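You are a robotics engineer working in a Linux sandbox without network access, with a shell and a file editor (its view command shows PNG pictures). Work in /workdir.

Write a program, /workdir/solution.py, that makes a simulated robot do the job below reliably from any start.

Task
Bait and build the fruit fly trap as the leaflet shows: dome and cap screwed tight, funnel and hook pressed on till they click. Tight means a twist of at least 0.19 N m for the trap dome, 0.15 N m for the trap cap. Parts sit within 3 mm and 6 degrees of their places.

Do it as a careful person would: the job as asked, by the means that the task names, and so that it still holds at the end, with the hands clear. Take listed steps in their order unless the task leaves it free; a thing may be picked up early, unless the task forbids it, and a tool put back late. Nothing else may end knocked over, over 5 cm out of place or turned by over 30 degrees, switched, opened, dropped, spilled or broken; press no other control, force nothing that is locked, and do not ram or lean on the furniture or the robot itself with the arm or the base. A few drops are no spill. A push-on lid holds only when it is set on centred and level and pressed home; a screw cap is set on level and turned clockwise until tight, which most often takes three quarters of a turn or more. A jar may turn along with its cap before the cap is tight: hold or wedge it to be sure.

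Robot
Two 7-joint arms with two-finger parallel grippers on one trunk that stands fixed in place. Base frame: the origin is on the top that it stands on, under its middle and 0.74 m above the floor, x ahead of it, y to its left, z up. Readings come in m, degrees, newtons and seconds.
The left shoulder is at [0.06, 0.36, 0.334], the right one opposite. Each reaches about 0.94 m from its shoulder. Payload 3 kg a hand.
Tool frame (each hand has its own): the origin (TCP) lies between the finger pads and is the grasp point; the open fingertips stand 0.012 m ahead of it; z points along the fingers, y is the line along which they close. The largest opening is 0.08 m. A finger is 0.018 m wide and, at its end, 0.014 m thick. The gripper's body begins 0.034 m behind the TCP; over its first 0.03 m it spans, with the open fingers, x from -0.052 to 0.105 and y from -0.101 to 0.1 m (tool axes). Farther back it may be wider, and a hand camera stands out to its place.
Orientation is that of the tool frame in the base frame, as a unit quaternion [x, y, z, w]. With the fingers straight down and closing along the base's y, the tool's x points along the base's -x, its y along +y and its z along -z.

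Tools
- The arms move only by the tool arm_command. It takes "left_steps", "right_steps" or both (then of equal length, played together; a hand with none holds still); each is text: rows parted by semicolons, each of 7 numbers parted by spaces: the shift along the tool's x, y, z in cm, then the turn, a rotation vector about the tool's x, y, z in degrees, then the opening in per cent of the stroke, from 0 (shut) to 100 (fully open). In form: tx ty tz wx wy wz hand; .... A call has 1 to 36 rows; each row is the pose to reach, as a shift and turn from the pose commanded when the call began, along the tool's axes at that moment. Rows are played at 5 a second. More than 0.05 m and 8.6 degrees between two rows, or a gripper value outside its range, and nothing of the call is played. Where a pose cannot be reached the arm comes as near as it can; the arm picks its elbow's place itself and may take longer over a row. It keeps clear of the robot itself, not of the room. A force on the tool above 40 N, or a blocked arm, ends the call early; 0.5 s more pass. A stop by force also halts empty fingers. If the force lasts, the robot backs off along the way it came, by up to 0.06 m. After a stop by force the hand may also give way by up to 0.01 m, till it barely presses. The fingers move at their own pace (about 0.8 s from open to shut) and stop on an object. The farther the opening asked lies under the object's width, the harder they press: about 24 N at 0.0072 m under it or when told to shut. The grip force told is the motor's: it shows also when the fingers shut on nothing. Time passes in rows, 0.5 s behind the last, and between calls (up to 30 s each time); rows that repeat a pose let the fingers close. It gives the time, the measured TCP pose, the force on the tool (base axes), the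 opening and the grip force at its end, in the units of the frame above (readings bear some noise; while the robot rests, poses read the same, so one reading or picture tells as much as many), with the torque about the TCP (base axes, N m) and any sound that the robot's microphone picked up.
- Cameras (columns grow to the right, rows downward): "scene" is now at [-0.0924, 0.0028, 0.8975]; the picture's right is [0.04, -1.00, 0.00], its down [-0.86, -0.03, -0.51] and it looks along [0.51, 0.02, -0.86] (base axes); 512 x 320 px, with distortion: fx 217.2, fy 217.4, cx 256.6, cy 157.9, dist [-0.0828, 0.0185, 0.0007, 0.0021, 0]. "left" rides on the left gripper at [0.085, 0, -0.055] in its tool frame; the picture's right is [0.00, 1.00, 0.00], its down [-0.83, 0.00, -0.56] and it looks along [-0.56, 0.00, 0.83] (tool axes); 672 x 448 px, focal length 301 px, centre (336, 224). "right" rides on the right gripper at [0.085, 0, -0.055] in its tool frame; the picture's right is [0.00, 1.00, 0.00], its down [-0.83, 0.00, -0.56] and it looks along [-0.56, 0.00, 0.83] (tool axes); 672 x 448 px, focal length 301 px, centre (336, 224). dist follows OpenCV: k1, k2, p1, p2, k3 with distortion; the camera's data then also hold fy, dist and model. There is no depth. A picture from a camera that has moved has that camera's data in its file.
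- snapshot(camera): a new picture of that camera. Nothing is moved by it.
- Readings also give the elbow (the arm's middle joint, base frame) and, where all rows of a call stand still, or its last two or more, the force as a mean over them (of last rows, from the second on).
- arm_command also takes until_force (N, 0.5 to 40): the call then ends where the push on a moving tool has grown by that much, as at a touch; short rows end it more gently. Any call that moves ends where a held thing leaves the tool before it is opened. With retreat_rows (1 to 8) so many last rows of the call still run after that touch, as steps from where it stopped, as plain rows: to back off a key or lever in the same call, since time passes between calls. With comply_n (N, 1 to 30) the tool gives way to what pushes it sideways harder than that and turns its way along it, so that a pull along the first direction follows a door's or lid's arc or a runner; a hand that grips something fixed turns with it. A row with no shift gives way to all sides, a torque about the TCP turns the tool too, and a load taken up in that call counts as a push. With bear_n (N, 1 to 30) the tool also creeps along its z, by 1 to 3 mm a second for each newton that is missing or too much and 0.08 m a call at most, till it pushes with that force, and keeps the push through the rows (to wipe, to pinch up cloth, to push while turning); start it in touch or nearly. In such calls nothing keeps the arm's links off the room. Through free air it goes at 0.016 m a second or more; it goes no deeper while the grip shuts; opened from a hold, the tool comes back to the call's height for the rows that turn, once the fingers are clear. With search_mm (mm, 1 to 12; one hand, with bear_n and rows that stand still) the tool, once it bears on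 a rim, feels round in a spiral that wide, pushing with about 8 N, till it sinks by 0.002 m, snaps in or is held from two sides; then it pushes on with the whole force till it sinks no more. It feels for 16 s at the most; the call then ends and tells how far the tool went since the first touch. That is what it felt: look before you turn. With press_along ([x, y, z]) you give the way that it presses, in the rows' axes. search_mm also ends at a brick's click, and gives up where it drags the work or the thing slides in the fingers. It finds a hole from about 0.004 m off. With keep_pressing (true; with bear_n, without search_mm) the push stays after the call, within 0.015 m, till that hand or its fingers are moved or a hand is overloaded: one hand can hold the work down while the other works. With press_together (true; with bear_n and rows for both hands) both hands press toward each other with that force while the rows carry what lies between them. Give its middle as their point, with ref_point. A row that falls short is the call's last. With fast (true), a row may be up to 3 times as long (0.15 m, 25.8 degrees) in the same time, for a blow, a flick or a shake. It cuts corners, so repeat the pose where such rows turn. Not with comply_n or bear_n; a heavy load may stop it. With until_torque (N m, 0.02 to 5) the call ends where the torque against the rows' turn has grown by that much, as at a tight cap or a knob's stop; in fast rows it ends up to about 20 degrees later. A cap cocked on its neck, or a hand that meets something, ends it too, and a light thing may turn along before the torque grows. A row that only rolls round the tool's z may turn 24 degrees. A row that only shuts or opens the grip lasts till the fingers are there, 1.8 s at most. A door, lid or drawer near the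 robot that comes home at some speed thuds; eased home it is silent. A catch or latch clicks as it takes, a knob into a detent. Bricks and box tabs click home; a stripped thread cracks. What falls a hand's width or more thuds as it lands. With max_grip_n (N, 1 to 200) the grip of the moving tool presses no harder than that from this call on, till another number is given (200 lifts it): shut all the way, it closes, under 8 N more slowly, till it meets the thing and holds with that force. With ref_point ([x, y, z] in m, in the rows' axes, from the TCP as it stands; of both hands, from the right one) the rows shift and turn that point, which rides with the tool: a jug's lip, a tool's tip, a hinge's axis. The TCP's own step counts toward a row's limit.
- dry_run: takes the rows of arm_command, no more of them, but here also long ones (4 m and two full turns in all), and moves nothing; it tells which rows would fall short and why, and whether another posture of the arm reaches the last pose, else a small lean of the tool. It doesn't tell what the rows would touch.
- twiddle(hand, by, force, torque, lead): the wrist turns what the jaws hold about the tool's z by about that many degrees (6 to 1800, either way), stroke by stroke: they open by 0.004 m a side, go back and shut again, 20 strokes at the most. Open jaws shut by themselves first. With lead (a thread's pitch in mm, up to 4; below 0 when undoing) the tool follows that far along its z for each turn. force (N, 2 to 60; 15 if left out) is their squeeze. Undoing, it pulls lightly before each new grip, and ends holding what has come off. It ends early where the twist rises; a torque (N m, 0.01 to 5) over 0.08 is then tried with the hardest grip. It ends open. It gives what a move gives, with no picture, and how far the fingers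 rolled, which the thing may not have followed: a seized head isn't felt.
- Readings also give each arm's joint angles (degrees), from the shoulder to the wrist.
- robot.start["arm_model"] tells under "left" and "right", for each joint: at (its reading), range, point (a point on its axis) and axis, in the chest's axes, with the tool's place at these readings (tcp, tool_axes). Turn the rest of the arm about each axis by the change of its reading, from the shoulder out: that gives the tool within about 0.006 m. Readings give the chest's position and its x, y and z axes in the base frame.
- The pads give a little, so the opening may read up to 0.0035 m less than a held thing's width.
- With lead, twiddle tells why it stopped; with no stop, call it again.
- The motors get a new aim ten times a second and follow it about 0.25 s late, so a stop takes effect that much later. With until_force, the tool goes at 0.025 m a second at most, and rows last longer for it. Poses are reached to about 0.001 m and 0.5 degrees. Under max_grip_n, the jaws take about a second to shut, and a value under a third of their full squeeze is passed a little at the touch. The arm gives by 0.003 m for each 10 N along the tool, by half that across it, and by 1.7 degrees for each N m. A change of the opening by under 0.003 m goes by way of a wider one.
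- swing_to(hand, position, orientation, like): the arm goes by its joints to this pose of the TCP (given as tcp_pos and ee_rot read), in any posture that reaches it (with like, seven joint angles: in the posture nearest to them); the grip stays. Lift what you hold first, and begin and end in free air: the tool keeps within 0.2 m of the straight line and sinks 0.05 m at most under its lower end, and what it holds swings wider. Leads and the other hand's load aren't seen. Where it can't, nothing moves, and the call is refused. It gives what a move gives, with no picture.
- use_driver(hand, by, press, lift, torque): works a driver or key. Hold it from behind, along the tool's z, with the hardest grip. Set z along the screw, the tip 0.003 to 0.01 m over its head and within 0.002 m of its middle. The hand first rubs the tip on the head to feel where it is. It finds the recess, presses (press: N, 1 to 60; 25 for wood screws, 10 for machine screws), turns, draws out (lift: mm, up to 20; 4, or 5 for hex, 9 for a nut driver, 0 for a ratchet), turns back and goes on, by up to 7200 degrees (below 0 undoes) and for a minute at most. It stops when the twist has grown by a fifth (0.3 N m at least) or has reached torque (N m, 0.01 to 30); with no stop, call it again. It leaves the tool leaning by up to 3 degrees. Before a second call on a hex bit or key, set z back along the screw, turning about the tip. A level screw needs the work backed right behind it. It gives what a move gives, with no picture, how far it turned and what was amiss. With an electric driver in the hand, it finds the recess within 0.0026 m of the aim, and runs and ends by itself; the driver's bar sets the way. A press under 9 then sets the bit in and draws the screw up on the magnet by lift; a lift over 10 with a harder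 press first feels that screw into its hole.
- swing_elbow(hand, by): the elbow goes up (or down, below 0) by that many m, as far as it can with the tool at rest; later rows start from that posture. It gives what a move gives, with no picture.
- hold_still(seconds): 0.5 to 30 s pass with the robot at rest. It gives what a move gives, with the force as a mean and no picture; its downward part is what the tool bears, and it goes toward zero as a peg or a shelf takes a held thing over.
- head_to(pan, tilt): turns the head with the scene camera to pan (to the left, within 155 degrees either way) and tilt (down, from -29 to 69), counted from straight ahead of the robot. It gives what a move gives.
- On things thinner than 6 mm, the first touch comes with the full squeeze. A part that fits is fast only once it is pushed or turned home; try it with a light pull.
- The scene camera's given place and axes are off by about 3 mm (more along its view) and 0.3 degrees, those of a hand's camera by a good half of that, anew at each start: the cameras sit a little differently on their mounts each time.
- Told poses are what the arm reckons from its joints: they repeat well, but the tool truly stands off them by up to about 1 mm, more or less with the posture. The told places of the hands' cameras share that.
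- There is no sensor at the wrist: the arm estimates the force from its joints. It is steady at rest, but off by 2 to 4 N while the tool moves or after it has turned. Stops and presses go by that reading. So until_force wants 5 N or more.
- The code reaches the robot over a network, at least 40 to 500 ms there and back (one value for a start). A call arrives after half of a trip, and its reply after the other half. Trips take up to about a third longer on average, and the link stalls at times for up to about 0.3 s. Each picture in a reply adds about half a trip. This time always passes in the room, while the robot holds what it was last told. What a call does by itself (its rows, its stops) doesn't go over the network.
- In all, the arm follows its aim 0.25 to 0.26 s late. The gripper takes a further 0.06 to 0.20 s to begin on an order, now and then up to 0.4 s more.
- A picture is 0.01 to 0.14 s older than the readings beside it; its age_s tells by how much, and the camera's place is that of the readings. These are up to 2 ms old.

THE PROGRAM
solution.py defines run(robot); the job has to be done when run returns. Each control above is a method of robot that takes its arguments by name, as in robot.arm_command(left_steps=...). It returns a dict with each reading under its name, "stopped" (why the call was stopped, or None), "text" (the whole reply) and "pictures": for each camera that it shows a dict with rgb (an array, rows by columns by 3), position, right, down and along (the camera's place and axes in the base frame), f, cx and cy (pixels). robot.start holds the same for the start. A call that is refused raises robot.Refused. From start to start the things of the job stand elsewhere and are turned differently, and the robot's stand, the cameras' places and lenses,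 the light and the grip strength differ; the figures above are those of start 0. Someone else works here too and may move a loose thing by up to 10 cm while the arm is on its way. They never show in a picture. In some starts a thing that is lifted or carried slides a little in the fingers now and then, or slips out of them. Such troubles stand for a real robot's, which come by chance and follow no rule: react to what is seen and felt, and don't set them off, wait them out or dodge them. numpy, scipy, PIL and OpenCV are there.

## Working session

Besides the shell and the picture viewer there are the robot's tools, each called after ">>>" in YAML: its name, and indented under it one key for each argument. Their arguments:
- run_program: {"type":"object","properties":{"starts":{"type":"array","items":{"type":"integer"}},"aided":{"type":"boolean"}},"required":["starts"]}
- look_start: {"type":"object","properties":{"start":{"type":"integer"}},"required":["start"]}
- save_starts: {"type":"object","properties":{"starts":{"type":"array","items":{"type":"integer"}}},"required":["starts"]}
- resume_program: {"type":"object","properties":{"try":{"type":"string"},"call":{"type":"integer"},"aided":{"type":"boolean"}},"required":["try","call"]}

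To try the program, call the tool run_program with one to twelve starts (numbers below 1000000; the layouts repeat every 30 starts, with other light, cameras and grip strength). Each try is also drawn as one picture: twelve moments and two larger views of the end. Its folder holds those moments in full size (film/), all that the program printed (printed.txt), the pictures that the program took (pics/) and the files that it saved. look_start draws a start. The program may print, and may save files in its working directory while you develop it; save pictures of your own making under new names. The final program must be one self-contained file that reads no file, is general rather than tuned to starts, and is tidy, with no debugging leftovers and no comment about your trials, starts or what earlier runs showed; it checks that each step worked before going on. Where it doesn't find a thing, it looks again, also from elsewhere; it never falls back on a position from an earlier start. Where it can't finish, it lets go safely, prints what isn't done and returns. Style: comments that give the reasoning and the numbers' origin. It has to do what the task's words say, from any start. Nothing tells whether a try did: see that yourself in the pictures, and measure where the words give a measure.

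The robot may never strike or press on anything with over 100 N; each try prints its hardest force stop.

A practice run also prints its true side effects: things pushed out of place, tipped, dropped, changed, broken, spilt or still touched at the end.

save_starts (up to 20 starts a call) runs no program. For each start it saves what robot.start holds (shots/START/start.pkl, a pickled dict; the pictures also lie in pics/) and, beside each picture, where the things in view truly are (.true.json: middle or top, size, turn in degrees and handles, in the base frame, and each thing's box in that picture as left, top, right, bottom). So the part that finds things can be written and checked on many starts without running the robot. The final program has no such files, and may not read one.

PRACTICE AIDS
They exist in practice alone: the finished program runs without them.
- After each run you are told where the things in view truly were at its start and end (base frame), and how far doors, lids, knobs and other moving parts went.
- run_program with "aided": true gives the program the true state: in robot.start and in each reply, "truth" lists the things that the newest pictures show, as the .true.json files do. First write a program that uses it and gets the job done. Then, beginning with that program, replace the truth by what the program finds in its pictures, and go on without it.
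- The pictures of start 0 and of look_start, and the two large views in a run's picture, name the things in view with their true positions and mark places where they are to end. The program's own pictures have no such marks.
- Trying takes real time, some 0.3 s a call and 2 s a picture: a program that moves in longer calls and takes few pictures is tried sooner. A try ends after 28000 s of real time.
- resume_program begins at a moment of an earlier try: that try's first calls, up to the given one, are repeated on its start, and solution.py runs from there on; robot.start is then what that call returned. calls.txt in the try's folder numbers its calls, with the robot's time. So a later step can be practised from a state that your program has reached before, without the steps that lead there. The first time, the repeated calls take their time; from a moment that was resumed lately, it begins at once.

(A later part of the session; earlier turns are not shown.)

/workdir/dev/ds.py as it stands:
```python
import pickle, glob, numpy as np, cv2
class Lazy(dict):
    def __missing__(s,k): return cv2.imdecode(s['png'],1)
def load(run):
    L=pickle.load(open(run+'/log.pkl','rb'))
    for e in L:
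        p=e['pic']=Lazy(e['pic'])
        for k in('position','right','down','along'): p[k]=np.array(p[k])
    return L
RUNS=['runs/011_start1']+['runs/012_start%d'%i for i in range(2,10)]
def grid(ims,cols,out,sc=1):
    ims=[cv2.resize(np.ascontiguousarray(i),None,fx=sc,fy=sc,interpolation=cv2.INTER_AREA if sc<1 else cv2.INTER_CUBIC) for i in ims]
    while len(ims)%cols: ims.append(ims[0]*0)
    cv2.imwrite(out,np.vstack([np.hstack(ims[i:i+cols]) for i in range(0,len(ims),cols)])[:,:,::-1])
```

```bash
cd /workdir; cat src/30_vision.py
```

```text
# ------------------------------------------------------------------ vision

# The hand camera's given place in the tool frame; its axes are right, down and along.
MOUNT = Pose((0.085, 0, -0.0546), np.transpose([(0, 1, 0), (-0.8267, 0, -0.5627), (-0.5627, 0, 0.8267)]))

# A finger's cross sections, as its own camera shows them: (z, inner y, outer y) in mm, with y
# counted outward from the pad's face. It is 18 to 21 mm wide.
FINGER = np.array([(12, 0, 14), (-4, 0, 16), (-5, 7, 18), (-20, 13, 26), (-40, 13, 27)]) * MM
FINGER_HALF_WIDTH = 10 * MM


def ramp(values, low, high):
    return np.clip((values - low) / (high - low), 0, 1)


def blur(image, sigma):
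    return cv2.GaussianBlur(image, (0, 0), sigma)


def shade(image):
    """How far each pixel lies under the median of the 300 pixels round it."""
    return cv2.resize(median_filter(image[8::16, 8::16], 19), image.shape[::-1]) - image


def sample(image, pixels):
    """Bilinear samples at pixel places (..., 2); a pixel's middle is at +0.5."""
    grid = (pixels - 0.5).astype(np.float32).reshape(-1, pixels.shape[-2], 2)
    values = np.concatenate([cv2.remap(image, grid[i:i + 30000], None, cv2.INTER_LINEAR,
                                       borderMode=cv2.BORDER_REPLICATE) for i in range(0, len(grid), 30000)])
    return values.reshape(pixels.shape[:-1] + image.shape[2:])


@dataclass
class Drawing:
    """The edges that a part would show in one picture."""
    points: np.ndarray      # in the base frame
    normals: np.ndarray     # in the picture; outward on the outline
    outline: np.ndarray     # which points border on the background
    share: float            # how much of the part is in view


class View:
    """One picture of a hand camera, with the place it was taken from."""

    def __init__(self, picture, tool, mount, gap):
        self.tool, self.camera = tool, tool @ mount
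        self.focal, self.centre = picture["f"], np.array([picture["cx"], picture["cy"]])
        self.rgb = np.asarray(picture["rgb"], np.float32)
        self.size = self.rgb.shape[:2]
        # In logarithms an edge is as strong in shade as in light; the offset calms the grain of black.
        self.log = np.log(self.rgb + 20)
        self.maps = {}
        mask = np.zeros(self.size, np.uint8)
        for side in (-1, 1):
            for pair in zip(FINGER, FINGER[1:]):
                corners = [(x, side * (gap / 2 + y), z) for z, *ys in pair for y in ys
                           for x in (-FINGER_HALF_WIDTH, FINGER_HALF_WIDTH)]
                self.fill(mask, tool(corners))
        mask[[0, -1]] = mask[:, [0, -1]] = 1
        self.free = 1 - cv2.dilate(mask, np.ones((7, 7), np.uint8)).astype(np.float32)

    def project(self, points):
        local = self.camera.local(points)
        return self.centre + self.focal * local[..., :2] / np.maximum(local[..., 2:], 0.01)

    def pixel(self, point):
        """How much one pixel spans at that point."""
        return max(self.camera.local(point)[2], 0.03) / self.focal

    def sees(self, points):
        return sample(self.free, self.project(np.atleast_2d(points))) > 0.5

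    def fill(self, mask, points):
        corners = np.round((self.project(points) - 0.5) * 8).astype(np.int32)
        cv2.fillConvexPoly(mask, cv2.convexHull(corners), 1, shift=3)

    def silhouette(self, shape, pose):
        mask = np.zeros(self.size, np.uint8)
        rings = pose(shape.corners[:24 * len(shape.section)]).reshape(-1, 24, 3)
        for pair in zip(rings, np.roll(rings, -1, 0)):
            self.fill(mask, np.vstack(pair))
        if len(shape.wire):
            line = np.round((self.project(pose(shape.wire)) - 0.5) * 8).astype(np.int32)
            width = max(1, int(2 * shape.WIRE / self.pixel(pose(shape.wire.mean(0)))))
            cv2.polylines(mask, [line], False, 1, width, shift=3)
        return mask

    def draw(self, shape, pose, others=()):
        """The part's edges, without those behind the fingers or the others (shape, pose)."""
        eye = self.camera.p
        points, tangents = shape.edges(pose.local(eye), 3 * self.pixel(pose(shape.middle)))
        points, tangents = pose(points), tangents @ pose.R.T
        seen = self.sees(points)
        share = seen.mean()
        for other, place in others:
            seen &= ~other.hides(place.local(points), place.local(eye))
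        pixels = self.project(points)
        normals = unit(self.project(points + 1e-4 * tangents) - pixels)[:, ::-1] * (1, -1)
        mask = self.silhouette(shape, pose) * 255
        lean = (sample(mask, pixels - 1.5 * normals).astype(int) - sample(mask, pixels + 1.5 * normals)) / 255
        normals[lean < 0] *= -1
        return Drawing(points[seen], normals[seen], np.abs(lean[seen]) > 0.6, share)

    def slopes(self, sigma):
        """Products of the colour slopes (xx, xy, yy), scaled so that a step reads as its height."""
        if sigma not in self.maps:
            smooth = blur(self.log, sigma) * 2.5 * np.hypot(sigma, 0.8)
            dx, dy = (cv2.Scharr(smooth.astype(np.float32), -1, *d, scale=1 / 32) for d in ((1, 0), (0, 1)))
            self.maps[sigma] = np.dstack([(dx * dx).mean(2), (dx * dy).mean(2), (dy * dy).mean(2)])
        return self.maps[sigma]

    def contrast(self, pixels, normals, sigma):
        """The step across edges with these normals; edges that run another way count for nothing."""
        xx, xy, yy = np.moveaxis(sample(self.slopes(sigma), pixels), -1, 0)
        nx, ny = np.moveaxis(normals.astype(np.float32), -1, 0)
        across = nx * nx * xx + 2 * nx * ny * xy + ny * ny * yy
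        return np.sqrt(np.maximum(across - 2 * (xx + yy - across), 0))

    def tint(self, colour):
        """Two maps: how well a pixel suits that colour, and a value that falls by 1 at such a part's outline."""
        if colour not in self.maps:
            r, g, b = np.moveaxis(np.log(blur(self.rgb, 0.8) + 8), -1, 0)
            light = np.max([r, g, b], 0)
            grey = ramp(np.abs(g - r), 0.35, 0.2) * ramp(g - b, 0.9, 0.6)
            if colour == "yellow":      # log(G/B): the bowl 0.9 and more, the board 0.1
                maps = ramp(g - b, 0.5, 0.9), (g - b) / 0.5
            elif colour == "red":       # log(R/G): the stick about 1, the board 0.1
                maps = ramp(r - g, 0.3, 0.55) * ramp(g - b, 0.8, 0.5), (r - g) / 0.4
            elif colour == "green":     # log(G/R): 0.2 in glare up to 0.9, the board -0.1
                maps = ramp(g - r, 0.05, 0.15), (g - r) / 0.2
            elif colour == "black":     # darker or, where it shines, at least greyer than its surroundings
                vivid = light + 1.5 * blur(light - np.min([r, g, b], 0), 0.8)
                maps = ramp(shade(vivid), 0.1, 0.3) * grey, -vivid / 0.25
            elif colour == "clear":     # a milky haze over what lies behind
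                maps = ramp(np.abs(g - r), 0.4, 0.2) * ramp(g - b, 1.2, 0.8), np.min([r, g, b], 0) / 0.15
            else:                       # speckled: tan, with slopes that run every way
                xx, xy, yy = np.moveaxis(blur(self.slopes(0.6), 1.5), -1, 0)
                grain = np.sqrt(np.maximum((xx + yy) / 2 - np.hypot((xx - yy) / 2, xy), 0))
                warm = blur(r - b, 1.5)
                tan = ramp(warm, 0.03, 0.12) * ramp(warm, 0.8, 0.6) * ramp(blur(g - r, 1.5), 0.08, 0)
                suits = ramp(grain, 0.03, 0.08) * tan * ramp(blur(shade(light), 2.5), 0.45, 0.2)
                maps = cv2.morphologyEx(suits, cv2.MORPH_CLOSE, np.ones((11, 11))), grain / 0.03
            self.maps[colour] = np.dstack(maps).astype(np.float32)
        return self.maps[colour]

    def rate(self, shape, pose, shifts=np.zeros((1, 3)), step=0, others=()):
        """From 0 to 1, how well the picture shows the part at each shift (a step apart) of that pose."""
        drawing = self.draw(shape, pose, others)
        if drawing.outline.sum() < 6:
            return np.zeros(len(shifts))
        coarse = step / self.pixel(pose.p)
        sigma = 0.6 if coarse < 1.5 else 1.2 if coarse < 3 else 2.4 if coarse < 6 else 4.8
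        some = slice(None, None, 1 + len(drawing.points) // 200)
        normals, outline = drawing.normals[some], drawing.outline[some]
        pixels = self.project(drawing.points[some] + shifts[:, None])
        edges = edginess(self.contrast(pixels, normals, sigma))
        across = (1.5 + sigma / 2) * normals * outline[:, None]
        inside, outside = (sample(self.tint(shape.colour), pixels + side * across) for side in (-1, 1))
        edges = np.where(outline, edges * ramp(inside[..., 1] - outside[..., 1], -0.7, 0.7).clip(0.4), edges)
        weights = np.where(outline, 2, 1) * sample(self.free, pixels) + 1e-6
        in_view = ramp(drawing.share * (weights > 0.5).mean(1), 0.15, 0.4)
        # A third of a glossy part may mirror the window and lose its colour.
        return np.average(edges, 1, weights) * ramp(np.average(inside[..., 0], 1, weights), 0.1, 0.65) * in_view

    def likeness(self, earlier, shape, pose):
        """From -1 to 1, how well the part's pattern matches that in an earlier picture, within 4 pixels."""
        x, y, w, h = cv2.boundingRect(cv2.erode(self.silhouette(shape, pose), np.ones((19, 19))))
        now, then = (blur(view.log.mean(2), 0.8) - blur(view.log.mean(2), 3) for view in (self, earlier))
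        around = then[y - 4:y + h + 4, x - 4:x + w + 4]
        return cv2.matchTemplate(around, now[y:y + h, x:x + w], cv2.TM_CCOEFF_NORMED).max()

    def pull(self, drawing, reach):
        """For each drawn point: how far along its normal the nearest real edge is, and how sure."""
        offsets = np.arange(-2.5 * reach - 1, 2.5 * reach + 1.01, 0.25)
        normals = drawing.normals[:, None]
        steps = self.contrast(self.project(drawing.points)[:, None] + offsets[:, None] * normals, normals, 0.6)
        steps = cv2.GaussianBlur(steps, (9, 1), 1.5)
        crest = (steps >= np.roll(steps, 1, 1)) & (steps > np.roll(steps, -1, 1))
        crest[:, [0, -1]] = False
        votes = crest * edginess(steps) * np.exp(-0.5 * (offsets / reach) ** 2)
        return offsets[votes.argmax(1)], votes.max(1)

    def leverage(self, drawing, motions):
        """Pixels by which each drawn point moves along its normal for one unit of each motion."""
        pixels = self.project(drawing.points)
        return np.stack([((self.project(m(0.1)(drawing.points)) - pixels) * drawing.normals).sum(1) / 0.1
                         for m in motions], 1)


def edginess(contrast):
    """0 to 1; the board's own mottle makes steps of up to about 0.05, a part's edge 0.15 and more."""
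    return contrast ** 2 / (contrast ** 2 + 0.1 ** 2)


def slide(direction):
    """A way that a pose may change, counted in mm."""
    return lambda amount: Pose(direction * amount * MM)


def swivel(axis, pivot):
    """A way that a pose may change, counted in degrees."""
    return lambda amount: Pose().turned(turn(axis, amount), pivot)


def moved(pose, motions, amounts):
    for motion, amount in zip(motions, amounts):
        pose = motion(amount) @ pose
    return pose


def solve(leverage, offsets, weights, damping=0.3):
    weighted = leverage.T * weights
    return np.linalg.solve(weighted @ leverage + damping * np.eye(len(weighted)), weighted @ offsets)


LEVEL = (slide(X), slide(Y))


def refine(views, shape, pose, motions=LEVEL, others=()):
    """Draw the part's edges onto the pictures' own, by the motions allowed."""
    for reach in (1.5, 1.5, 1, 1, 0.8, 0.8):
        drawn = [(view, view.draw(shape, pose, others)) for view in views]
        rows = [(view.leverage(d, motions), *view.pull(d, reach)) for view, d in drawn if len(d.points)]
        if not rows:
            break
        pose = moved(pose, motions, solve(*map(np.concatenate, zip(*rows))))
    return pose


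def rating_of(match):
    return match[0]


def rate(views, shape, pose, shifts=np.zeros((1, 3)), step=0, others=()):
    return np.mean([view.rate(shape, pose, shifts, step, others) for view in views], 0)


def ranked(views, shape, poses, directions, reach, step, others=()):
    """Each pose at its best shift on a grid along the directions: (rating, pose), the best first."""
    shifts, matches = lattice(step, *((d, reach) for d in directions)), []
    for pose in poses:
        ratings = rate(views, shape, pose, shifts, step, others)
        matches.append((ratings.max(), pose + shifts[ratings.argmax()] * (ratings.max() > 0)))
    return sorted(matches, key=rating_of, reverse=True)


def nudge(views, shape, pose, directions, axes, others=()):
    """Turn a roughly placed part about the axes, by ever smaller angles, while that suits the pictures."""
    for degrees in (10, 7, 4, 2):
        step = max(0.3 * degrees * MM, views[0].pixel(pose.p))
        poses = [pose.turned(turn(vector, 1), pose(shape.middle))
                 for vector in lattice(degrees, *((axis, degrees) for axis in axes))]
        pose = ranked(views, shape, poses, directions, 2 * step, step, others)[0][1]
    return pose


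def home_in(views, shape, pose, directions, reach, motions, others=()):
    """Ever finer grids along the directions, down to under a pixel, and then the fit of the edges."""
    pixel = views[0].pixel(pose(shape.middle))
    while True:
        step = max(reach / 4, 0.8 * pixel)
        pose = ranked(views, shape, [pose], directions, reach, step, others)[0][1]
        reach = 1.2 * step
        if step < pixel:
            break
    pose = refine(views, shape, pose, motions, others)
    return rate(views, shape, pose, others=others)[0], pose


def fit_resting(views, shape, pose, others=()):
    """The fine fit of a part that rests on a level surface: (rating, pose)."""
    if pose.tilt > 1 or len(shape.wire):
        pose = nudge(views, shape, pose, (X, Y), (Z,), others)
    return home_in(views, shape, pose, (X, Y), 3 * MM, (*LEVEL, swivel(Z, pose(shape.middle))), others)


def fit_free(views, shape, pose, reach, others=()):
    """The fine fit of a part that may lean any way; it takes pictures from two sides: (rating, pose)."""
    motions = [slide(d) for d in (X, Y, Z)] + [swivel(d, pose(shape.middle)) for d in (X, Y, Z)]
    return home_in(views, shape, pose, (X, Y, Z), reach, motions, others)


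def scan(view, shape, spots, standing=True, others=()):
    """Look for the part on the board, within 20 mm of any of the spots: (rating, pose)."""
    sharp = view.slopes(1.2)[..., ::2].sum(2) > 0.1 ** 2
    suits = cv2.dilate(view.tint(shape.colour)[..., 0] * sharp * view.free, np.ones((5, 5)))
    rests, found = shape.rests(standing), []
    for spot in spots:
        middle = shape.resting(rests[0], spot)(shape.middle)
        near = view.project(middle + lattice(4 * MM, (X, 20 * MM), (Y, 20 * MM)))
        if (sample(suits, near) > 0.6).sum() < 4:
            continue
        poses = [shape.resting(R, spot) for R in rests]
        rating, pose = ranked([view], shape, poses, (X, Y), 20 * MM, max(2 * MM, 2.2 * view.pixel(middle)))[0]
        # Two things cannot be in one place: such a match is a look-alike.
        if all(length(pose(shape.middle) - place(other.middle)) > other.radius
               for other, place in others if other.colour == shape.colour):
            found.append((rating, pose))
    found = [fit_resting([view], shape, pose, others) for _, pose in sorted(found, key=rating_of)[-4:]]
    return max(found, key=rating_of, default=(0, None))


def locate(views, shape, middle, level, others):
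    """The pose of a part whose middle is known to about 12 mm, however it is turned: (rating, pose)."""
    rests = [shape.resting(R, middle, level) for standing in (True, False) for R in shape.rests(standing)]
    rough = ranked(views, shape, rests, (X, Y), 15 * MM, 2.5 * MM, others)
    rating, pose = max((fit_resting(views, shape, pose, others) for _, pose in rough[:4]), key=rating_of)
    leaning = [Pose(middle - R @ shape.middle, R) for R in shape.leans()]
    leaning = [pose] + [pose for _, pose in ranked(views, shape, leaning, (X, Y, Z), 12 * MM, 4 * MM, others)[:4]]
    leaning = [nudge(views, shape, pose, (X, Y, Z), pose.R.T[:3 if len(shape.wire) else 2], others)
               for pose in leaning]
    best = max((fit_free(views, shape, pose, MM, others) for pose in leaning), key=rating_of)
    # More freedom always fits a little better, and a good deal better on the tablet's speckles.
    return best if best[0] > rating + (0.25 if shape is TABLET else 0.08) else (rating, pose)


def calibrate(views, shape, poses, others=()):
    """Where the camera truly sits on its hand, and where the part stands.

    The views go round the part, so an error of the mount turns with the hand and the part's place
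    does not. Each view keeps the edges of its own fit; the mount is then moved till all agree.
    """
    seen = []
    for view, pose in zip(views, poses):
        drawing = view.draw(shape, pose, others)
        offsets, weights = view.pull(drawing, 1)
        edge = view.project(drawing.points) + offsets[:, None] * drawing.normals
        seen.append((view, pose.local(drawing.points), drawing.normals, edge, np.sqrt(weights)))
    start = np.mean([pose.p for pose in poses], 0) * (1, 1, 0) + BOARD * Z

    def settle(v):
        return MOUNT @ Pose(v[:3] * MM, turn(v[3:6], 1)), Pose(start + (v[6] * X + v[7] * Y) * MM)

    def misfit(v):
        mount, place = settle(v)
        parts = [v[:3] / 1.5, v[3:6] / 0.1]     # the mount is known to about 2 mm and 0.2 degrees
        for view, points, normals, edge, weights in seen:
            view.camera = view.tool @ mount
            parts.append(weights * ((view.project(place(points)) - edge) * normals).sum(1) / 3)
        return np.concatenate(parts)

    best = least_squares(misfit, np.zeros(8)).x
    misfit(best)
    return settle(best)
```

```bash
cd /workdir; cat src/40_hand.py src/50_bench.py; cat dev/lib.py dev/debug.py dev/see.py
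```

```text
# ------------------------------------------------------------------ motion

STROKE = 80 * MM        # the fingers' largest opening
PAD = 4 * MM            # the pads' middle lies this far ahead of the TCP
FREE_AIR = 0.26         # from here up a slanted hand clears the trap, which is 0.17 m high without its hook


class Mishap(Exception):
    """A step did not go as it should; the text says what was seen or felt."""


class Cramped(Mishap):
    """The hand finds no room to look at a place."""


class Lost(Exception):
    """Trying again will not help."""


def attitude(yaw, pitch=0):
    """Fingers down with the camera looking toward heading yaw; pitch raises the camera's side."""
    return turn(Z, yaw) @ turn(Y, pitch) @ np.diag([-1.0, 1, -1])


class Hand:
    """One arm with its gripper and camera, moved by poses in the base frame."""

    def __init__(self, robot, side, sounds):
        self.robot, self.side, self.reply = robot, side, robot.start
        self.sounds = sounds        # the clicks ("snap") and their undoing ("pop") heard so far
        self.sign = 1 if side == "left" else -1
        self.shoulder = np.array([0.06, 0.36 * self.sign, 0.334])
        self.aim = self.pose        # rows count from the commanded pose, so that is kept here
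        self.opening = min(self.gap, STROKE)
        self.mount, self.calibrated = MOUNT, False
        self.load = self.hold = None    # the part in the fingers, and its pose in the tool frame
        self.grasp_view = None          # the picture from just before the fingers closed on it

    def read(self, name):
        return self.reply[f"{self.side}_{name}"]

    @property
    def pose(self):
        return Pose(self.read("tcp_pos"), Rotation.from_quat(self.read("ee_rot")).as_matrix())

    @property
    def gap(self):
        return self.read("finger_gap")

    def easy_yaw(self, place):
        """The yaw at which the last joint is in the middle of its range of 164 degrees either way."""
        return heading(place - self.shoulder) - 45 * self.sign

    def twist(self, pose):
        return wrap(heading(pose.R[:, 1]) - 90 - self.easy_yaw(pose(-0.2 * Z)))

    def strain(self, wrist):
        """Zero where the arm works well. It folds up at 0.3 m from its shoulder, and is straight at 0.8."""
        span = length(flat(wrist - self.shoulder))
        return 5 * max(0.34 - span, 0) + max(span - 0.62, 0)

    def path(self, start, goal, pace=0.04, swing=8):
        """Poses at most pace m and swing degrees apart, turning the way round that the wrist can."""
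        ends = []
        for pose in (start, goal):
            yaw = self.easy_yaw(pose(-0.2 * Z)) + self.twist(pose)
            ends.append([*pose.p, yaw, *turn_vector(attitude(yaw).T @ pose.R)])
        change = np.subtract(*ends)
        count = int(max(length(change[:3]) / pace, (abs(change[3]) + length(change[4:])) / swing)) + 1
        return [Pose(v[:3], attitude(v[3]) @ turn(v[4:], 1)) for v in np.linspace(*ends, count + 1)[1:]]

    def rows(self, poses):
        rows, last = [], np.zeros(3)
        for step in (self.aim.inverse() @ pose for pose in poses):
            vector = turn_vector(step.R)    # past half a turn it flips, and the hand would go back round
            last = min(vector, vector - 360 * unit(vector), key=lambda v: length(v - last))
            rows.append(" ".join(f"{v:.4f}" for v in (*step.p * 100, *last, 100 * self.opening / STROKE)))
        return {f"{self.side}_steps": "; ".join(rows)}

    def play(self, poses, **options):
        """Go through the poses. True if a touch that the options ask for ended it."""
        for first in range(0, len(poses), 20):      # 20 rows turn by less than half a turn
            batch = poses[first:first + 20]
            self.reply = self.robot.arm_command(**self.rows(batch), **options)
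            for line in self.reply["text"].splitlines():
                self.sounds += re.findall("snap|pop", line) if line.startswith("heard") else []
            stopped, short = self.reply["stopped"], "out of reach" in self.reply["text"]
            self.aim = self.pose if stopped or short or "bear_n" in options else batch[-1]
            if stopped and "asked" in stopped:
                return True
            if stopped:
                raise Mishap(f"the {self.side} arm stopped: {stopped}")
            if short and length(self.pose.p - batch[-1].p) > 5 * MM:
                raise Mishap(f"the {self.side} arm fell short of its pose")
        return False

    def reaches(self, goal):
        """Whether the arm gets there from above, and back up over the trap's height, by a dry run."""
        up, over = (pose.at_height(max(self.aim.p[2], goal.p[2] + 0.06)) for pose in (self.aim, goal))
        back = goal + 0.05 * unit(Z - goal.axis)
        poses = [up, *self.path(up, over, 0.06, 16), goal, back, back.at_height(max(back.p[2], FREE_AIR))]
        text = self.robot.dry_run(**self.rows(poses))["text"]
        DEBUG("dry", goal, text[:300]) if "every row" not in text else 0
        return "every row is in reach" in text

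    @property
    def wound_up(self):
        """The arm picks its elbow's place itself, and over many moves that may drift far to one side."""
        joints = self.read("joint angles")
        return max(abs(joints[2]), abs(joints[4])) > 45

    def withdraw(self):
        """Go up, then away from the other arm without turning, and there take up an easy posture."""
        home = np.array([0.38, 0.03 * self.sign, 0.38])
        DEBUG("unwind", self.side, self.read("joint angles"))
        for place in (self.aim.at_height(home[2]).p, home):
            with suppress(Mishap):      # as far as the arm gets
                self.move(Pose(place, self.aim.R))
            if self.aim.p[2] < FREE_AIR - 0.02:
                return
        self.reply = self.robot.swing_to(
            hand=self.side, position=home.tolist(), like=[45, 0, 0, 120, 0, 60, -45],   # the elbow straight up
            orientation=Rotation.from_matrix(attitude(self.easy_yaw(home))).as_quat().tolist())
        self.aim = self.pose
        DEBUG("unwound", self.read("joint angles"))

    def move(self, goal, pace=0.04):
        """The last pose is given twice, so that the arm has settled when it is read."""
        self.play(self.path(self.aim, goal, pace) + [goal])

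    def move_exactly(self, goal, pace=0.02):
        """The arm settles a little off its aim; half of that error is fed back, as all of it would hunt."""
        for _ in range(4):
            self.move(goal, pace)
            off, askew = self.pose.p - goal.p, turn_vector(self.pose.R @ goal.R.T)
            if length(flat(off)) < 0.3 * MM and abs(off[2]) < 0.6 * MM and length(askew) < 0.4:
                break
            self.aim = Pose(goal.p + off / 2, turn(askew, 0.5) @ goal.R)

    def feel(self, shift, force=7):
        """Go slowly by the shift, or till it pushes. The force reading is off by up to 4 N on the way."""
        return self.play(self.path(self.aim, self.aim + shift, 2.5 * MM), until_force=force)

    def open(self, width):
        self.opening, self.load = min(width, STROKE), None
        self.play([self.aim])

    def close(self, squeeze):
        self.opening = 0
        self.play([self.aim], max_grip_n=squeeze)

    def still_holds(self):
        """Given time, fingers that have lost their part shut further than the thinnest part allows."""
        self.reply = self.robot.hold_still(seconds=2)
        return self.gap > 3 * MM

    def torque(self):
        """The mean torque about the upright, at rest."""
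        self.reply = self.robot.hold_still(seconds=1)
        return self.read("torque")[2]

    def look(self):
        picture = self.robot.snapshot(camera=self.side)["pictures"][self.side]
        return View(picture, self.pose, self.mount, self.gap)

    def vantage(self, point, distance, yaw, pitch=0):
        """The tool's pose from which its camera looks straight at the point."""
        R = attitude(yaw, pitch)
        return Pose(point - R @ MOUNT(distance * Z), R)


# --------------------------------------------------- what stands in the way

def box(xs, ys, zs, spacing):
    """Points on the faces of a box given by its spans in mm."""
    axes = [np.linspace(a, b, int(abs(b - a) / spacing) + 2) for a, b in (xs, ys, zs)]
    grid = np.stack(np.meshgrid(*axes, indexing="ij"), -1)
    faces = np.ones(grid.shape[:3], bool)
    faces[1:-1, 1:-1, 1:-1] = False
    return grid[faces] * MM


# The hand without its fingers, in the tool frame, as the other hand's camera shows it.
HAND_BODY = np.vstack([
    box((-20, 20), (-102, 102), (-34, -140), 9),    # the gripper
    box((-52, -20), (-17, 17), (-44, -80), 9),      # the block on its back
    box((20, 112), (-22, 22), (-66, -95), 12),      # the camera and its strut
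    box((76, 98), (-22, 22), (-47, -66), 9),
    box((-46, 46), (-46, 46), (-105, -150), 20),    # the wrist
    box((-60, 60), (-60, 60), (-150, -290), 30)])


def hand_points(opening):
    rows = np.linspace(12 * MM, -34 * MM, 17)
    inner, outer = (np.interp(-rows, -FINGER[:, 0], FINGER[:, k]) for k in (1, 2))
    fingers = [(x * 9.5 * MM, side * (opening / 2 + y), z)
               for z, a, b in zip(rows, inner, outer) for y in np.linspace(a, b, 4)
               for x in (-1, -0.5, 0, 0.5, 1) for side in (-1, 1)]
    return np.vstack([fingers, HAND_BODY])


# The blocks that keep the bowl from turning, taken as a whole ring, and the rings that the slim parts stand in.
FIXTURE = Shape("fixture", "grey", [(56, 0), (76, 0), (76, 13), (56, 13)])
HOLDERS = {shape: Shape("holder", "grey", [(inner, 0), (outer, 0), (outer, top), (inner, top)])
           for shape, inner, outer, top in ((BASKET, 15.3, 19.6, 9), (STICK, 11, 15.6, 9), (HOOK, 3.8, 8.6, 12))}
# The space that a lost part may take up if it is caught askew on the rim of its seat.
UNSEEN = {shape: Shape("unseen", "clear", np.array([(0, 0), (1, 0), (1, 1), (0, 1)])
                       * (shape.radius / MM + 20, shape.height / MM + 10))
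          for shape in (FUNNEL, TABLET, DOME, BASKET, STICK, CAP, HOOK)}


class Bench:
    """Where things were last seen, and how much room that leaves for a hand."""
    HALF_SIZE = 0.18, 0.45      # of the board, which has the bowl's fixture in its middle

    def __init__(self, bowl):
        self.frame = Pose(flat(bowl.p))     # the board's; x points away from the bowl's well
        self.things = {BOWL: bowl, FIXTURE: bowl}

    def others(self, *shapes):
        return [(shape, pose) for shape, pose in self.things.items() if shape not in shapes]

    def spots(self, step, margin):
        return self.frame(lattice(step, (X, self.HALF_SIZE[0] + margin), (Y, self.HALF_SIZE[1] + margin)))

    def level(self, spot):
        """The height of the bowl's floor, of the board or of the table, whichever is at that spot."""
        local = flat(self.frame.local(spot))
        if length(local) < BOWL.radius:
            return BOARD + 4 * MM
        return BOARD if np.all(np.abs(local[:2]) < self.HALF_SIZE) else 0

    def room(self, points, *ignored):
        """The least distance from these points to anything that stands on or around the board.

        What lies beyond the board is kept clear of unseen: at its ends things up to 0.16 m high, and
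        behind it the leaflet's stand, which is 0.27 m high and leans back by one in three.
        """
        x, y, z = self.frame.local(points).T
        behind = np.maximum(self.HALF_SIZE[0] + 0.015 + z / 3 - x, z - 0.28)
        beside = np.maximum(self.HALF_SIZE[1] + 0.02 + z / 2 - np.abs(y), z - 0.16)
        room = min(behind.min(), beside.min(), Shape.MARGIN)
        for shape, pose in self.others(*ignored):
            near = np.abs(points - pose(shape.middle)).max(1) < np.hypot(shape.radius, shape.height / 2) + room
            if near.any():
                room = min(room, shape.distance(pose.local(points[near])))
        return room

    def travel(self, hand, goal):
        """Up, across and down, no higher than it takes to pass 12 mm clear of everything."""
        points = hand_points(hand.gap)
        if hand.load:
            points = np.vstack([points, hand.hold(hand.load.corners)])
        start = hand.aim
        for height in np.arange(0, 0.3, 0.01) + max(start.p[2], goal.p[2]):
            up, over = (pose.at_height(height) for pose in (start, goal))
            swept = (pose(points) for pose in hand.path(up, over, 0.015))
            if height > 0.33 or all(min(self.room(s), s[:, 2].min() - BOARD) > 12 * MM for s in swept):
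                break
        pace = 0.02 if hand.load else 0.045     # 0.1 m/s with a part, so that it is not jolted
        legs = ((start, up), (up, over), (over, goal))
        hand.play([pose for leg in legs for pose in hand.path(*leg, pace)] + [goal])
import sys,glob,time,os; sys.path.insert(0,'/workdir/dev')
from ds import *
for f in sorted(glob.glob('/workdir/src/[1-8]*.py')): exec(compile(open(f).read(),f,'exec'))
np.set_printoptions(precision=2,suppress=True,linewidth=170)
def tool_of(e): 
    h=e['hand']; rd=e['read']; return Pose(rd[h+'_tcp_pos'],Rotation.from_quat(rd[h+'_ee_rot']).as_matrix())
def cam_of(p):
    return Pose(p['position'],Rotation.from_matrix(np.array([p['right'],p['down'],p['along']]).T).as_matrix())
def view_of(e,mount=MOUNT,src='tcp'):
    T=tool_of(e) if src=='tcp' else cam_of(e['pic'])@MOUNT.inverse()
    return View(e['pic'],T,mount,e['read'][e['hand']+'_finger_gap'])
def overlay(v,items,sc=3,pad=12,gam=0.65,size=None,others=()):
    ds=[v.draw(s,p,others) for s,p in items]; px=np.vstack([v.project(p(s.corners)) for s,p in items])
    c=(px.min(0)+px.max(0))/2; r=(px.max(0)-px.min(0)).max()/2+pad
    if size: sc=size/(2*r)
    n=size or int(2*r*sc)
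    A=np.array([[sc,0,n/2-sc*c[0]+(sc-1)/2],[0,sc,n/2-sc*c[1]+(sc-1)/2]])
    im=cv2.warpAffine((255*(v.rgb/255.)**gam).astype(np.uint8),A,(n,n),flags=cv2.INTER_CUBIC)
    for d in ds:
        for q,o in zip(v.project(d.points),d.outline):
            q=(q-c)*sc+n/2; cv2.circle(im,(int(q[0]),int(q[1])),1,(255,0,255) if o else (0,255,255),-1)
    return im[::-1,::-1].copy()
SH=dict(bowl=BOWL,funnel=FUNNEL,tablet=TABLET,dome=DOME,basket=BASKET,stick=STICK,cap=CAP,hook=HOOK)
def mounts(r,L):
    f=r+'/mounts.pkl'
    if not os.path.exists(f):
        M={}
        for h in('left','right'):
            E=[e for e in L if e['tag']=='calib' and e['hand']==h]; V=[view_of(e) for e in E]; P=[]
            for v in V:
                p=Pose((.345,.04,.008))
                p=home_in([v],BOWL,p,(X,Y,Z),.006,(*LEVEL,slide(Z)))[1]
                P.append(p)
            m,b=calibrate(V,BOWL,P); m,b=calibrate(V,BOWL,[refine([v],BOWL,b) for v in V]); M[h]=(m.p,m.R)
        pickle.dump(M,open(f,'wb'))
    return {h:Pose(*m) for h,m in pickle.load(open(f,'rb')).items()}
def true_pose(e,n):
    t=e['truth'][n]; return Pose((*t['centre'][:2],t['foot_top_z'][0]),turn(Z,t['yaw']+180))
def DEBUG(*a): pass
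_V={}
def rundir(r): return sorted(glob.glob('/workdir/runs/*'+r))[-1]
def vload(r,i):
    d=rundir(r)
    if d not in _V: _V[d]=pickle.load(open(d+'/views.pkl','rb'))
    e=_V[d][i]; v=View(dict(rgb=cv2.imdecode(e['png'],1),f=301.2,cx=336,cy=224),Pose(*e['tool']),Pose(*e['mount']),e['gap']); v.truth=e['truth']; v.hand=e['hand']; return v
NAMES = dict(bowl='trap bowl', funnel='entry funnel', tablet='yeast tablet', dome='trap dome', basket='lure basket', stick='lure stick', cap='trap cap', hook='hanging hook')
def tp(v,n):
    t=v.truth[NAMES[n]]; return Pose(np.array(t['centre'])-SH[n].middle,turn(Z,t['yaw']+180))
def vidx(r,pat):
    import re
    return [int(l.split()[1][1:]) for l in open(rundir(r)+'/debug.txt') if re.search(pat,l)]
def crop(v,p,im,r,n=220):
    c=v.project(p); A=np.array([[n/2/r,0,n/2-n/2/r*c[0]],[0,n/2/r,n/2-n/2/r*c[1]]]); im=cv2.warpAffine(np.ascontiguousarray(im),A,(n,n))
    if im.ndim==2: im=np.dstack([(im.clip(0,1)*255).astype(np.uint8)]*3)
    return im[::-1,::-1].copy()
class FakeRobot:
    Refused=RuntimeError
    start={f'{s}_{k}':v for s in('left','right') for k,v in (('tcp_pos',[.4,.2*(1 if s=='left' else -1),.25]),('ee_rot',[0,1,0,0]),('finger_gap',.08))}
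    def dry_run(s,**k): return dict(text='every row is in reach')
def fake(n,side='right'):
    b=Builder(FakeRobot()); b.bench=Bench(Pose((.345,.04,BOARD))); b.hand=b.hands[side=='right']
    home=dict(funnel=(.305,.2),tablet=(.405,.2),dome=(.385,.33),cap=(.325,-.21),basket=(.305,-.11),stick=(.405,-.11),hook=(.425,-.23))
    for i,s in enumerate(STEPS):
        h=Pose((*home[s.shape.name],BOARD),turn(Z,90))
        b.bench.things[s.shape]=b.seat(s,b.bench.frame.p) if i<n else h
        if i<n: b.built.append(s.shape)
        if s.shape in HOLDERS: b.bench.things[HOLDERS[s.shape]]=h
    return b


# ---- development only
import sys as _sys, traceback as _tb
np.set_printoptions(precision=1, suppress=True, linewidth=200)
_NAMES = dict(bowl='trap bowl', funnel='entry funnel', tablet='yeast tablet', dome='trap dome', basket='lure basket', stick='lure stick', cap='trap cap', hook='hanging hook')
_S = dict(t=0, truth={}, n=0, views=[], log=None)
class _Spy:
    def __init__(s, r): s._r = r; s.start = r.start; s.Refused = r.Refused
    def __getattr__(s, k):
        def call(**kw):
            r = getattr(s._r, k)(**kw); _S['n'] += 1; _S['t'] = r.get('t', _S['t'])
            for t in r.get('truth', []): _S['truth'][t['name']] = dict(t, n=_S['n'])
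            ex = [l[:160] for l in r['text'].split('head pan')[-1].split('\n')[1:] if 'as was asked' not in l and 'stops so far' not in l and l != 'heard: snap']
            if ex and k != 'snapshot': DEBUG('  !', ex)
            return r
        return call
def DEBUG(*a):
    out = []; sh = None
    for v in a:
        if isinstance(v, Shape): sh = v; out.append(v.name)
        elif isinstance(v, Pose):
            out.append(str(v.p / MM) + ('' if v.tilt < 1 else ' tilt %.0f' % v.tilt)); t = sh and _S['truth'].get(_NAMES.get(sh.name))
            if t: out.append('ERR' + str((v(sh.middle) - t['centre']) / MM) + (' ttilt %s' % t['tilt'] if t['tilt'] else ''))
        elif isinstance(v, (float, np.floating)): out.append('%.2f' % v)
        else: out.append(str(v))
    print(_S['n'], 'v%d' % (len(_S['views']) - 1), '%.0fs' % _S['t'], *out, file=_S['log'], flush=True)
_look = Hand.look
def _logged_look(self):
    v = _look(self)
    _S['views'].append(dict(hand=self.side, png=cv2.imencode('.png', v.rgb.astype(np.uint8))[1], tool=(v.tool.p, v.tool.R), mount=(self.mount.p, self.mount.R), gap=self.gap, truth=dict(_S['truth']), n=_S['n']))
    return v
Hand.look = _logged_look
_run = run
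def run(robot):
    import pickle, builtins
    _S['log'] = open('debug.txt', 'w')
    def both(*a, **k):
        if 'file' in k: builtins.print(*a, **k)
        else: DEBUG('PRINT', *a)
    globals()['print'] = both
    try: _run(_Spy(robot))
    except Exception: _tb.print_exc(file=_S['log']); builtins.print('CRASH', _tb.format_exc()[-200:])
    finally: pickle.dump(_S['views'], open('views.pkl', 'wb')); _S['log'].close()
from lib import *
ims=[]
for a in sys.argv[2:]:
    v=vload(sys.argv[1],int(a)); im=(255*(v.rgb[::-1,::-1]/255)**.8).astype(np.uint8).copy(); cv2.putText(im,a,(5,25),0,.8,(255,255,0),2); ims.append(im)
n=len(ims); grid(ims,min(n,3 if n!=4 else 2),'/tmp/a.png',1 if n<3 else .75)
```

```bash
cd /workdir; for r in 41 42 46; do echo == $r; grep -v 'dry\|scan' runs/028_start$r/debug.txt | awk '/stick is in place/{f=1} f' | head -44 | cut -c1-190; done
```

```text
== 41
217 v33 374s PRINT The stick is in place.
217 v33 374s joints left [52.3, -7.4, -7.7, 147.4, 12.6, 43.1, 66.7]
217 v33 374s guide dome 0.62 [345.5  40.4  50.4] ERR[ 1.  -0.6  0.3]
217 v33 374s guide basket 0.81 [346.2  40.2 100.5] ERR[ 0.1 -0.7  0.5]
221 v34 381s over cap 0.80 [ 324.6 -210.2    8. ] ERR[-0.4 -0.2 -0. ] yaw 0.00 pitch 0.00 74.60
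227 v35 390s at cap 0.81 [ 324.2 -210.3    8. ] ERR[-0.8 -0.3 -0. ] [-0.4 -0.   0. ]
228 v35 392s gap -0.10
232 v36 400s held cap 0.81 [345.7  40.7 150.7] ERR[-0.3 -0.3 -0.3] [ 1.   0.  -1.1] [0.72, 0.8, 0.81]
242 v36 412s down False 124.23
246 v36 420s screw 95 0.08
252 v36 432s screw 190 -0.05
258 v36 445s screw 285 0.04
264 v36 457s screw 380 0.01
270 v36 469s screw 475 0.33
276 v36 481s screw 500 0.61
286 v38 493s seated cap 0.63 [337.9  41.5 135. ] tilt 1 ERR[ 0.8  0.  -1. ] ttilt 10 [-8.4  1.1  7. ] 1.44
286 v38 493s PRINT The cap: it is not seen down in its place.
288 v38 497s unwind left [39.4, -15.9, 4.3, 141.8, 12.8, 57.6, 67.7]
291 v38 503s unwound [45.2, -17.1, 0.5, 130.0, 0.4, 67.1, -45.4]
297 v40 510s seated cap 0.61 [337.5  41.  135.1] ERR[ 0.3 -0.2 -0.9] ttilt 10 [-7.2  1.5  7.1] 0.98
306 v43 522s measure cap 0.81 [339.5  43.2 135.8] tilt 10 ERR[ 0.2 -0.4 -0.5] ttilt 10 -1.10
306 v43 522s guide dome 0.34 [349.1  44.7  52.4] tilt 2 ERR[ 5.1 -4.2 -6.8] ttilt 10
306 v43 522s guide basket 0.47 [346.2  40.9 100.1] ERR[ 8.  -2.2 -7.9] ttilt 10
310 v44 551s over cap 0.85 [339.3  43.2 135.8] tilt 10 ERR[-0.1 -0.4 -0.5] ttilt 10 yaw -132.45 pitch 0.00 74.60
316 v45 561s at cap 0.71 [339.8  43.9 135.8] tilt 10 ERR[ 0.4  0.4 -0.5] ttilt 10 [0.5 0.8 0. ]
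317 v45 564s gap -0.30
319 v46 565s held cap 0.77 [338.6  43.1 155.3] tilt 10 ERR[ 0.4 -0.4 -1. ] ttilt 10 [-0.9 -0.9 -0.7] [0.67, 0.77, 0.75]
320 v46 565s put [405.7 221.7  26.5] tilt 170 -60.00 0.03
321 v46 573s   ! ['stopped in row 16 (left hand): the force on the tool passed its limit at 40 N (the readings are from after the stop); the commanded pose is now the measured one']
321 v46 573s PRINT The cap: the left arm stopped: stopped in row 16 (left hand): the force on the tool passed its limit at 40 N (the readings are from after the stop); the commanded pose is 
324 v47 577s held cap 0.82 [408.  219.1 148. ] ERR[ 1.  -0.8 -1. ] [-0.  -0.   0.9] [0.63, 0.81, 0.82]
325 v47 577s put [405.8 221.7  25.6] tilt 170 -60.00 0.03
326 v47 583s   ! ['stopped in row 6 (left hand): the force on the tool passed its limit at 40 N (the readings are from after the stop); the commanded pose is now the measured one']
326 v47 583s PRINT The cap: the left arm stopped: stopped in row 6 (left hand): the force on the tool passed its limit at 40 N (the readings are from after the stop); the commanded pose is n
329 v48 587s held cap 0.76 [408.3 219.3 147. ] ERR[ 0.3 -0.6 -1. ] [-0.7  1.2 12.4] [0.12, 0.75, 0.76]
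330 v48 587s put [405.8 252.7  21. ] tilt 180 -60.00 10.44
331 v48 592s   ! ['stopped in row 6 (left hand): the force on the tool passed its limit at 40 N (the readings are from after the stop); the commanded pose is now the measured one']
331 v48 592s PRINT The cap: the left arm stopped: stopped in row 6 (left hand): the force on the tool passed its limit at 40 N (the readings are from after the stop); the commanded pose is n
334 v49 597s held cap 0.80 [405.9 251.  155. ] tilt 10 ERR[ 0.6 -0.9 -0.3] ttilt 10 [0.  0.1 0. ] [0.8, 0.8, 0.79]
335 v49 597s put [405.8 252.6  21. ] tilt 180 -60.00 10.44
336 v49 602s   ! ['stopped in row 5 (left hand): the force on the tool passed its limit at 40 N (the readings are from after the stop); the commanded pose is now the measured one']
336 v49 602s PRINT The cap: the left arm stopped: stopped in row 5 (left hand): the force on the tool passed its limit at 40 N (the readings are from after the stop); the commanded pose is n
339 v50 606s held cap 0.79 [407.6 251.1 154.7] tilt 11 ERR[ 0.4  0.1 -0.6] ttilt 11 [-0.  0.  0.] [0.79, 0.79, 0.79]
340 v50 606s put [405.8 252.6  21. ] tilt 180 -60.00 10.44
== 42
216 v33 365s PRINT The stick is in place.
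216 v33 365s joints left [45.9, -7.2, -1.3, 147.0, 13.5, 43.5, 66.1]
216 v33 365s guide dome 0.63 [345.3  39.9  50.4] ERR[ 0.7 -0.3  0.3]
216 v33 365s guide basket 0.80 [346.2  40.  100.3] ERR[0.  0.2 0.3]
220 v34 371s over cap 0.76 [ 325.3 -210.1    8. ] ERR[ 0.3 -0.1 -0. ] yaw 0.00 pitch 0.00 74.60
226 v35 380s at cap 0.71 [ 324.4 -210.1    8. ] ERR[-0.6 -0.1 -0. ] [-0.9  0.   0. ]
227 v35 382s gap -0.10
231 v36 390s held cap 0.76 [348.  40. 151.] ERR[-0.  -0.1 -1. ] [ 1.  -0.1 -0.8] [0.65, 0.76, 0.76]
241 v36 402s down False 124.96
245 v36 409s screw 95 0.02
251 v36 422s screw 190 0.05
257 v36 434s screw 285 -0.02
263 v36 446s screw 380 0.07
269 v36 458s screw 475 0.10
275 v36 470s screw 525 0.01
281 v36 481s screw 575 -0.01
287 v36 492s screw 625 0.06
293 v36 504s screw 675 0.31
299 v36 514s screw 700 0.55
309 v38 526s seated cap 0.62 [344.8  34.7 135.1] tilt 1 ERR[-0.4 -0.9  0.1] ttilt 7 [-1.1 -5.2  7.1] 1.35
309 v38 526s PRINT The cap: it is not seen down in its place.
311 v38 530s unwind left [32.7, -16.0, 10.7, 141.7, 14.7, 57.9, 66.7]
314 v38 536s unwound [45.4, -17.2, 0.4, 130.1, 0.2, 67.1, -45.2]
320 v40 543s seated cap 0.64 [344.7  34.9 135.6] tilt 1 ERR[-0.6 -0.8  0.6] ttilt 7 [-0.7 -4.8  7.6] 1.46
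329 v43 554s measure cap 0.79 [344.5  33.5 135.3] tilt 7 ERR[-0.4 -0.2  0.2] ttilt 7 -0.75
329 v43 554s guide dome 0.23 [347.   35.2  50.2] ERR[ 2.2  4.7 -7.9] ttilt 7
329 v43 554s guide basket 0.47 [353.9  36.1 105.2] tilt 2 ERR[ 6.8  2.  -1.8] ttilt 7
334 v44 581s over cap 0.80 [344.7  33.6 135.3] tilt 7 ERR[-0.3 -0.2  0.2] ttilt 7 yaw 0.00 pitch 0.00 74.60
337 v45 587s at cap 0.71 [343.6  33.6 135.3] tilt 7 ERR[-1.3 -0.1  0.2] ttilt 7 [-1.1  0.1  0. ]
338 v45 589s gap 1.00
341 v46 592s held cap 0.53 [351.8  34.6 149.5] ERR[ 0.9 -1.4 -0.5] ttilt 4 [ 1.8 -0.8 -2.5] [0.35, 0.53, 0.53]
351 v46 604s down True 131.72
352 v47 604s held cap 0.72 [349.9  35.6 141. ] ERR[ 0.9 -0.4 -1. ] ttilt 2 [0.1 0.9 1.3] [0.55, 0.72, 0.73]
358 v47 611s down True 133.28
364 v47 618s down True 134.08
370 v47 624s down True 132.97
375 v47 629s down True 133.88
379 v47 634s down True 133.98
385 v47 640s down True 132.17
391 v47 647s down True 133.18
394 v47 650s down True 133.27
399 v47 656s down True 133.97
403 v47 660s down True 132.98
408 v47 666s down True 131.58
== 46
251 v43 445s PRINT The stick is in place.
251 v43 445s joints left [41.0, -7.5, 3.5, 147.4, 15.0, 43.2, 65.3]
251 v43 445s guide dome 0.73 [345.5  41.   50.4] ERR[ 1.  -0.   0.3]
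251 v43 445s guide basket 0.82 [346.4  40.7 100.7] ERR[1.2 0.  0.7]
255 v44 450s over cap 0.80 [ 325.6 -210.     8. ] ERR[ 0.6  0.  -0. ] yaw 0.00 pitch 0.00 74.60
261 v45 460s at cap 0.71 [ 324.7 -210.     8. ] ERR[-0.3  0.  -0. ] [-0.9  0.   0. ]
262 v45 462s gap -0.10
266 v46 470s held cap 0.84 [347.8  40.2 151.9] ERR[ 0.7  0.1 -0.1] [ 1.3 -0.2 -0.8] [0.74, 0.83, 0.84]
276 v46 482s down False 123.83
280 v46 490s screw 95 0.10
286 v46 503s screw 190 0.06
292 v46 516s screw 285 -0.01
298 v46 528s screw 380 0.02
304 v46 541s screw 475 0.61
310 v46 552s screw 500 0.61
320 v48 564s seated cap 0.82 [345.5  41.2 129.2] ERR[0.5 0.1 1.2] [-0.7  0.2  1.2] 0.26
320 v48 564s PRINT The cap: it is not seen down in its place.
322 v48 568s unwind left [33.5, -16.3, 9.9, 142.2, 14.6, 57.3, 66.5]
325 v48 574s unwound [44.1, -17.2, 1.6, 130.2, 0.7, 66.9, -45.5]
331 v50 582s seated cap 0.81 [345.6  41.  128.6] ERR[ 0.6 -0.1  0.6] [-0.4  0.1  0.6] 0.42
331 v50 582s guide dome 0.72 [345.7  40.9  50.4] ERR[ 0.9 -0.2  0.3]
331 v50 582s guide basket 0.00 [345.8  41.  100. ] ERR[ 0.8 -1.   0. ]
334 v51 588s over cap 0.81 [345.5  41.2 128.6] ERR[0.4 0.1 0.6] yaw -53.13 pitch 0.00 64.60
340 v52 598s at cap 0.68 [344.6  41.9 128.6] ERR[-0.4  0.8  0.6] [-0.9  0.7  0. ]
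341 v52 600s gap -0.40
345 v52 608s screw 95 0.68
351 v52 620s screw 190 0.36
357 v52 632s screw 215 0.36
367 v54 645s seated cap 0.83 [345.7  41.1 128.8] ERR[0.7 0.  0.8] [-0.5  0.4  0.8] 0.17
367 v54 645s PRINT The cap is in place.
367 v54 645s joints left [27.0, -9.6, 17.5, 146.5, 17.1, 46.4, 62.9]
377 v57 664s measure hook 0.68 [ 425.  -229.9   10. ] ERR[ 0.   0.1 -0.3] 89.13
383 v59 703s guide cap 0.79 [345.5  40.6 128.3] ERR[ 0.4 -0.4  0.3]
395 v60 713s over hook 0.71 [ 425.3 -229.6   10. ] ERR[ 0.3  0.4 -0.3] yaw 89.13 pitch 0.00 35.00
401 v61 720s at hook 0.79 [ 425.1 -229.5   10. ] ERR[ 0.1  0.5 -0.3] [-0.2  0.1  0. ]
402 v61 724s gap 0.10
406 v62 732s held hook 0.80 [344.8  41.  179.4] ERR[-0.2  0.1 -0.9] [-0. -0.  0.] [0.8, 0.8, 0.81]
416 v62 744s down False 147.80
417 v62 746s press 147.70 True
427 v64 759s seated hook 0.66 [344.5  40.5 155.9] ERR[-0.3 -0.6 -0.4] [-0.7 -0.1 -0.1] 0.22
427 v64 759s PRINT The hook is in place.
427 v64 759s joints right [32.6, -5.6, 17.5, 130.2, 13.5, 58.4, 68.1]
427 v64 759s PRINT The trap is baited and built.
```

```bash
cd /workdir; ls runs/028_start41 runs/028_start41/film 2>/dev/null | head -30; awk -F'[ :]' '$1>=264 && $1<=284' runs/028_start41/calls.txt | cut -c1-260; cd dev; PYTHONPATH=.:$PYTHONPATH python see.py 028_start41 37 38 41 42 43 44
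```

```text
runs/028_start41:
calls.txt
debug.txt
film
film.png
pics
printed.txt
solution.py
views.pkl

runs/028_start41/film:
00_0s.png
01_56s.png
02_81s.png
03_109s.png
04_139s.png
05_176s.png
06_224s.png
07_279s.png
08_348s.png
09_460s.png
10_577s.png
11_682s.png
264 457.1 s hold_still
265 460.4 s arm_command
266 461.9 s arm_command
267 465.0 s arm_command
268 466.6 s hold_still
269 467.7 s arm_command
270 469.4 s hold_still
271 472.7 s arm_command
272 474.2 s arm_command
273 476.6 s arm_command
274 478.3 s hold_still
275 479.4 s arm_command
276 481.1 s hold_still
277 482.2 s arm_command
278 484.4 s arm_command
279 485.5 s arm_command
280 486.6 s arm_command
281 486.8 s dry_run
282 489.1 s arm_command
283 489.2 s snapshot
284 489.5 s dry_run
```

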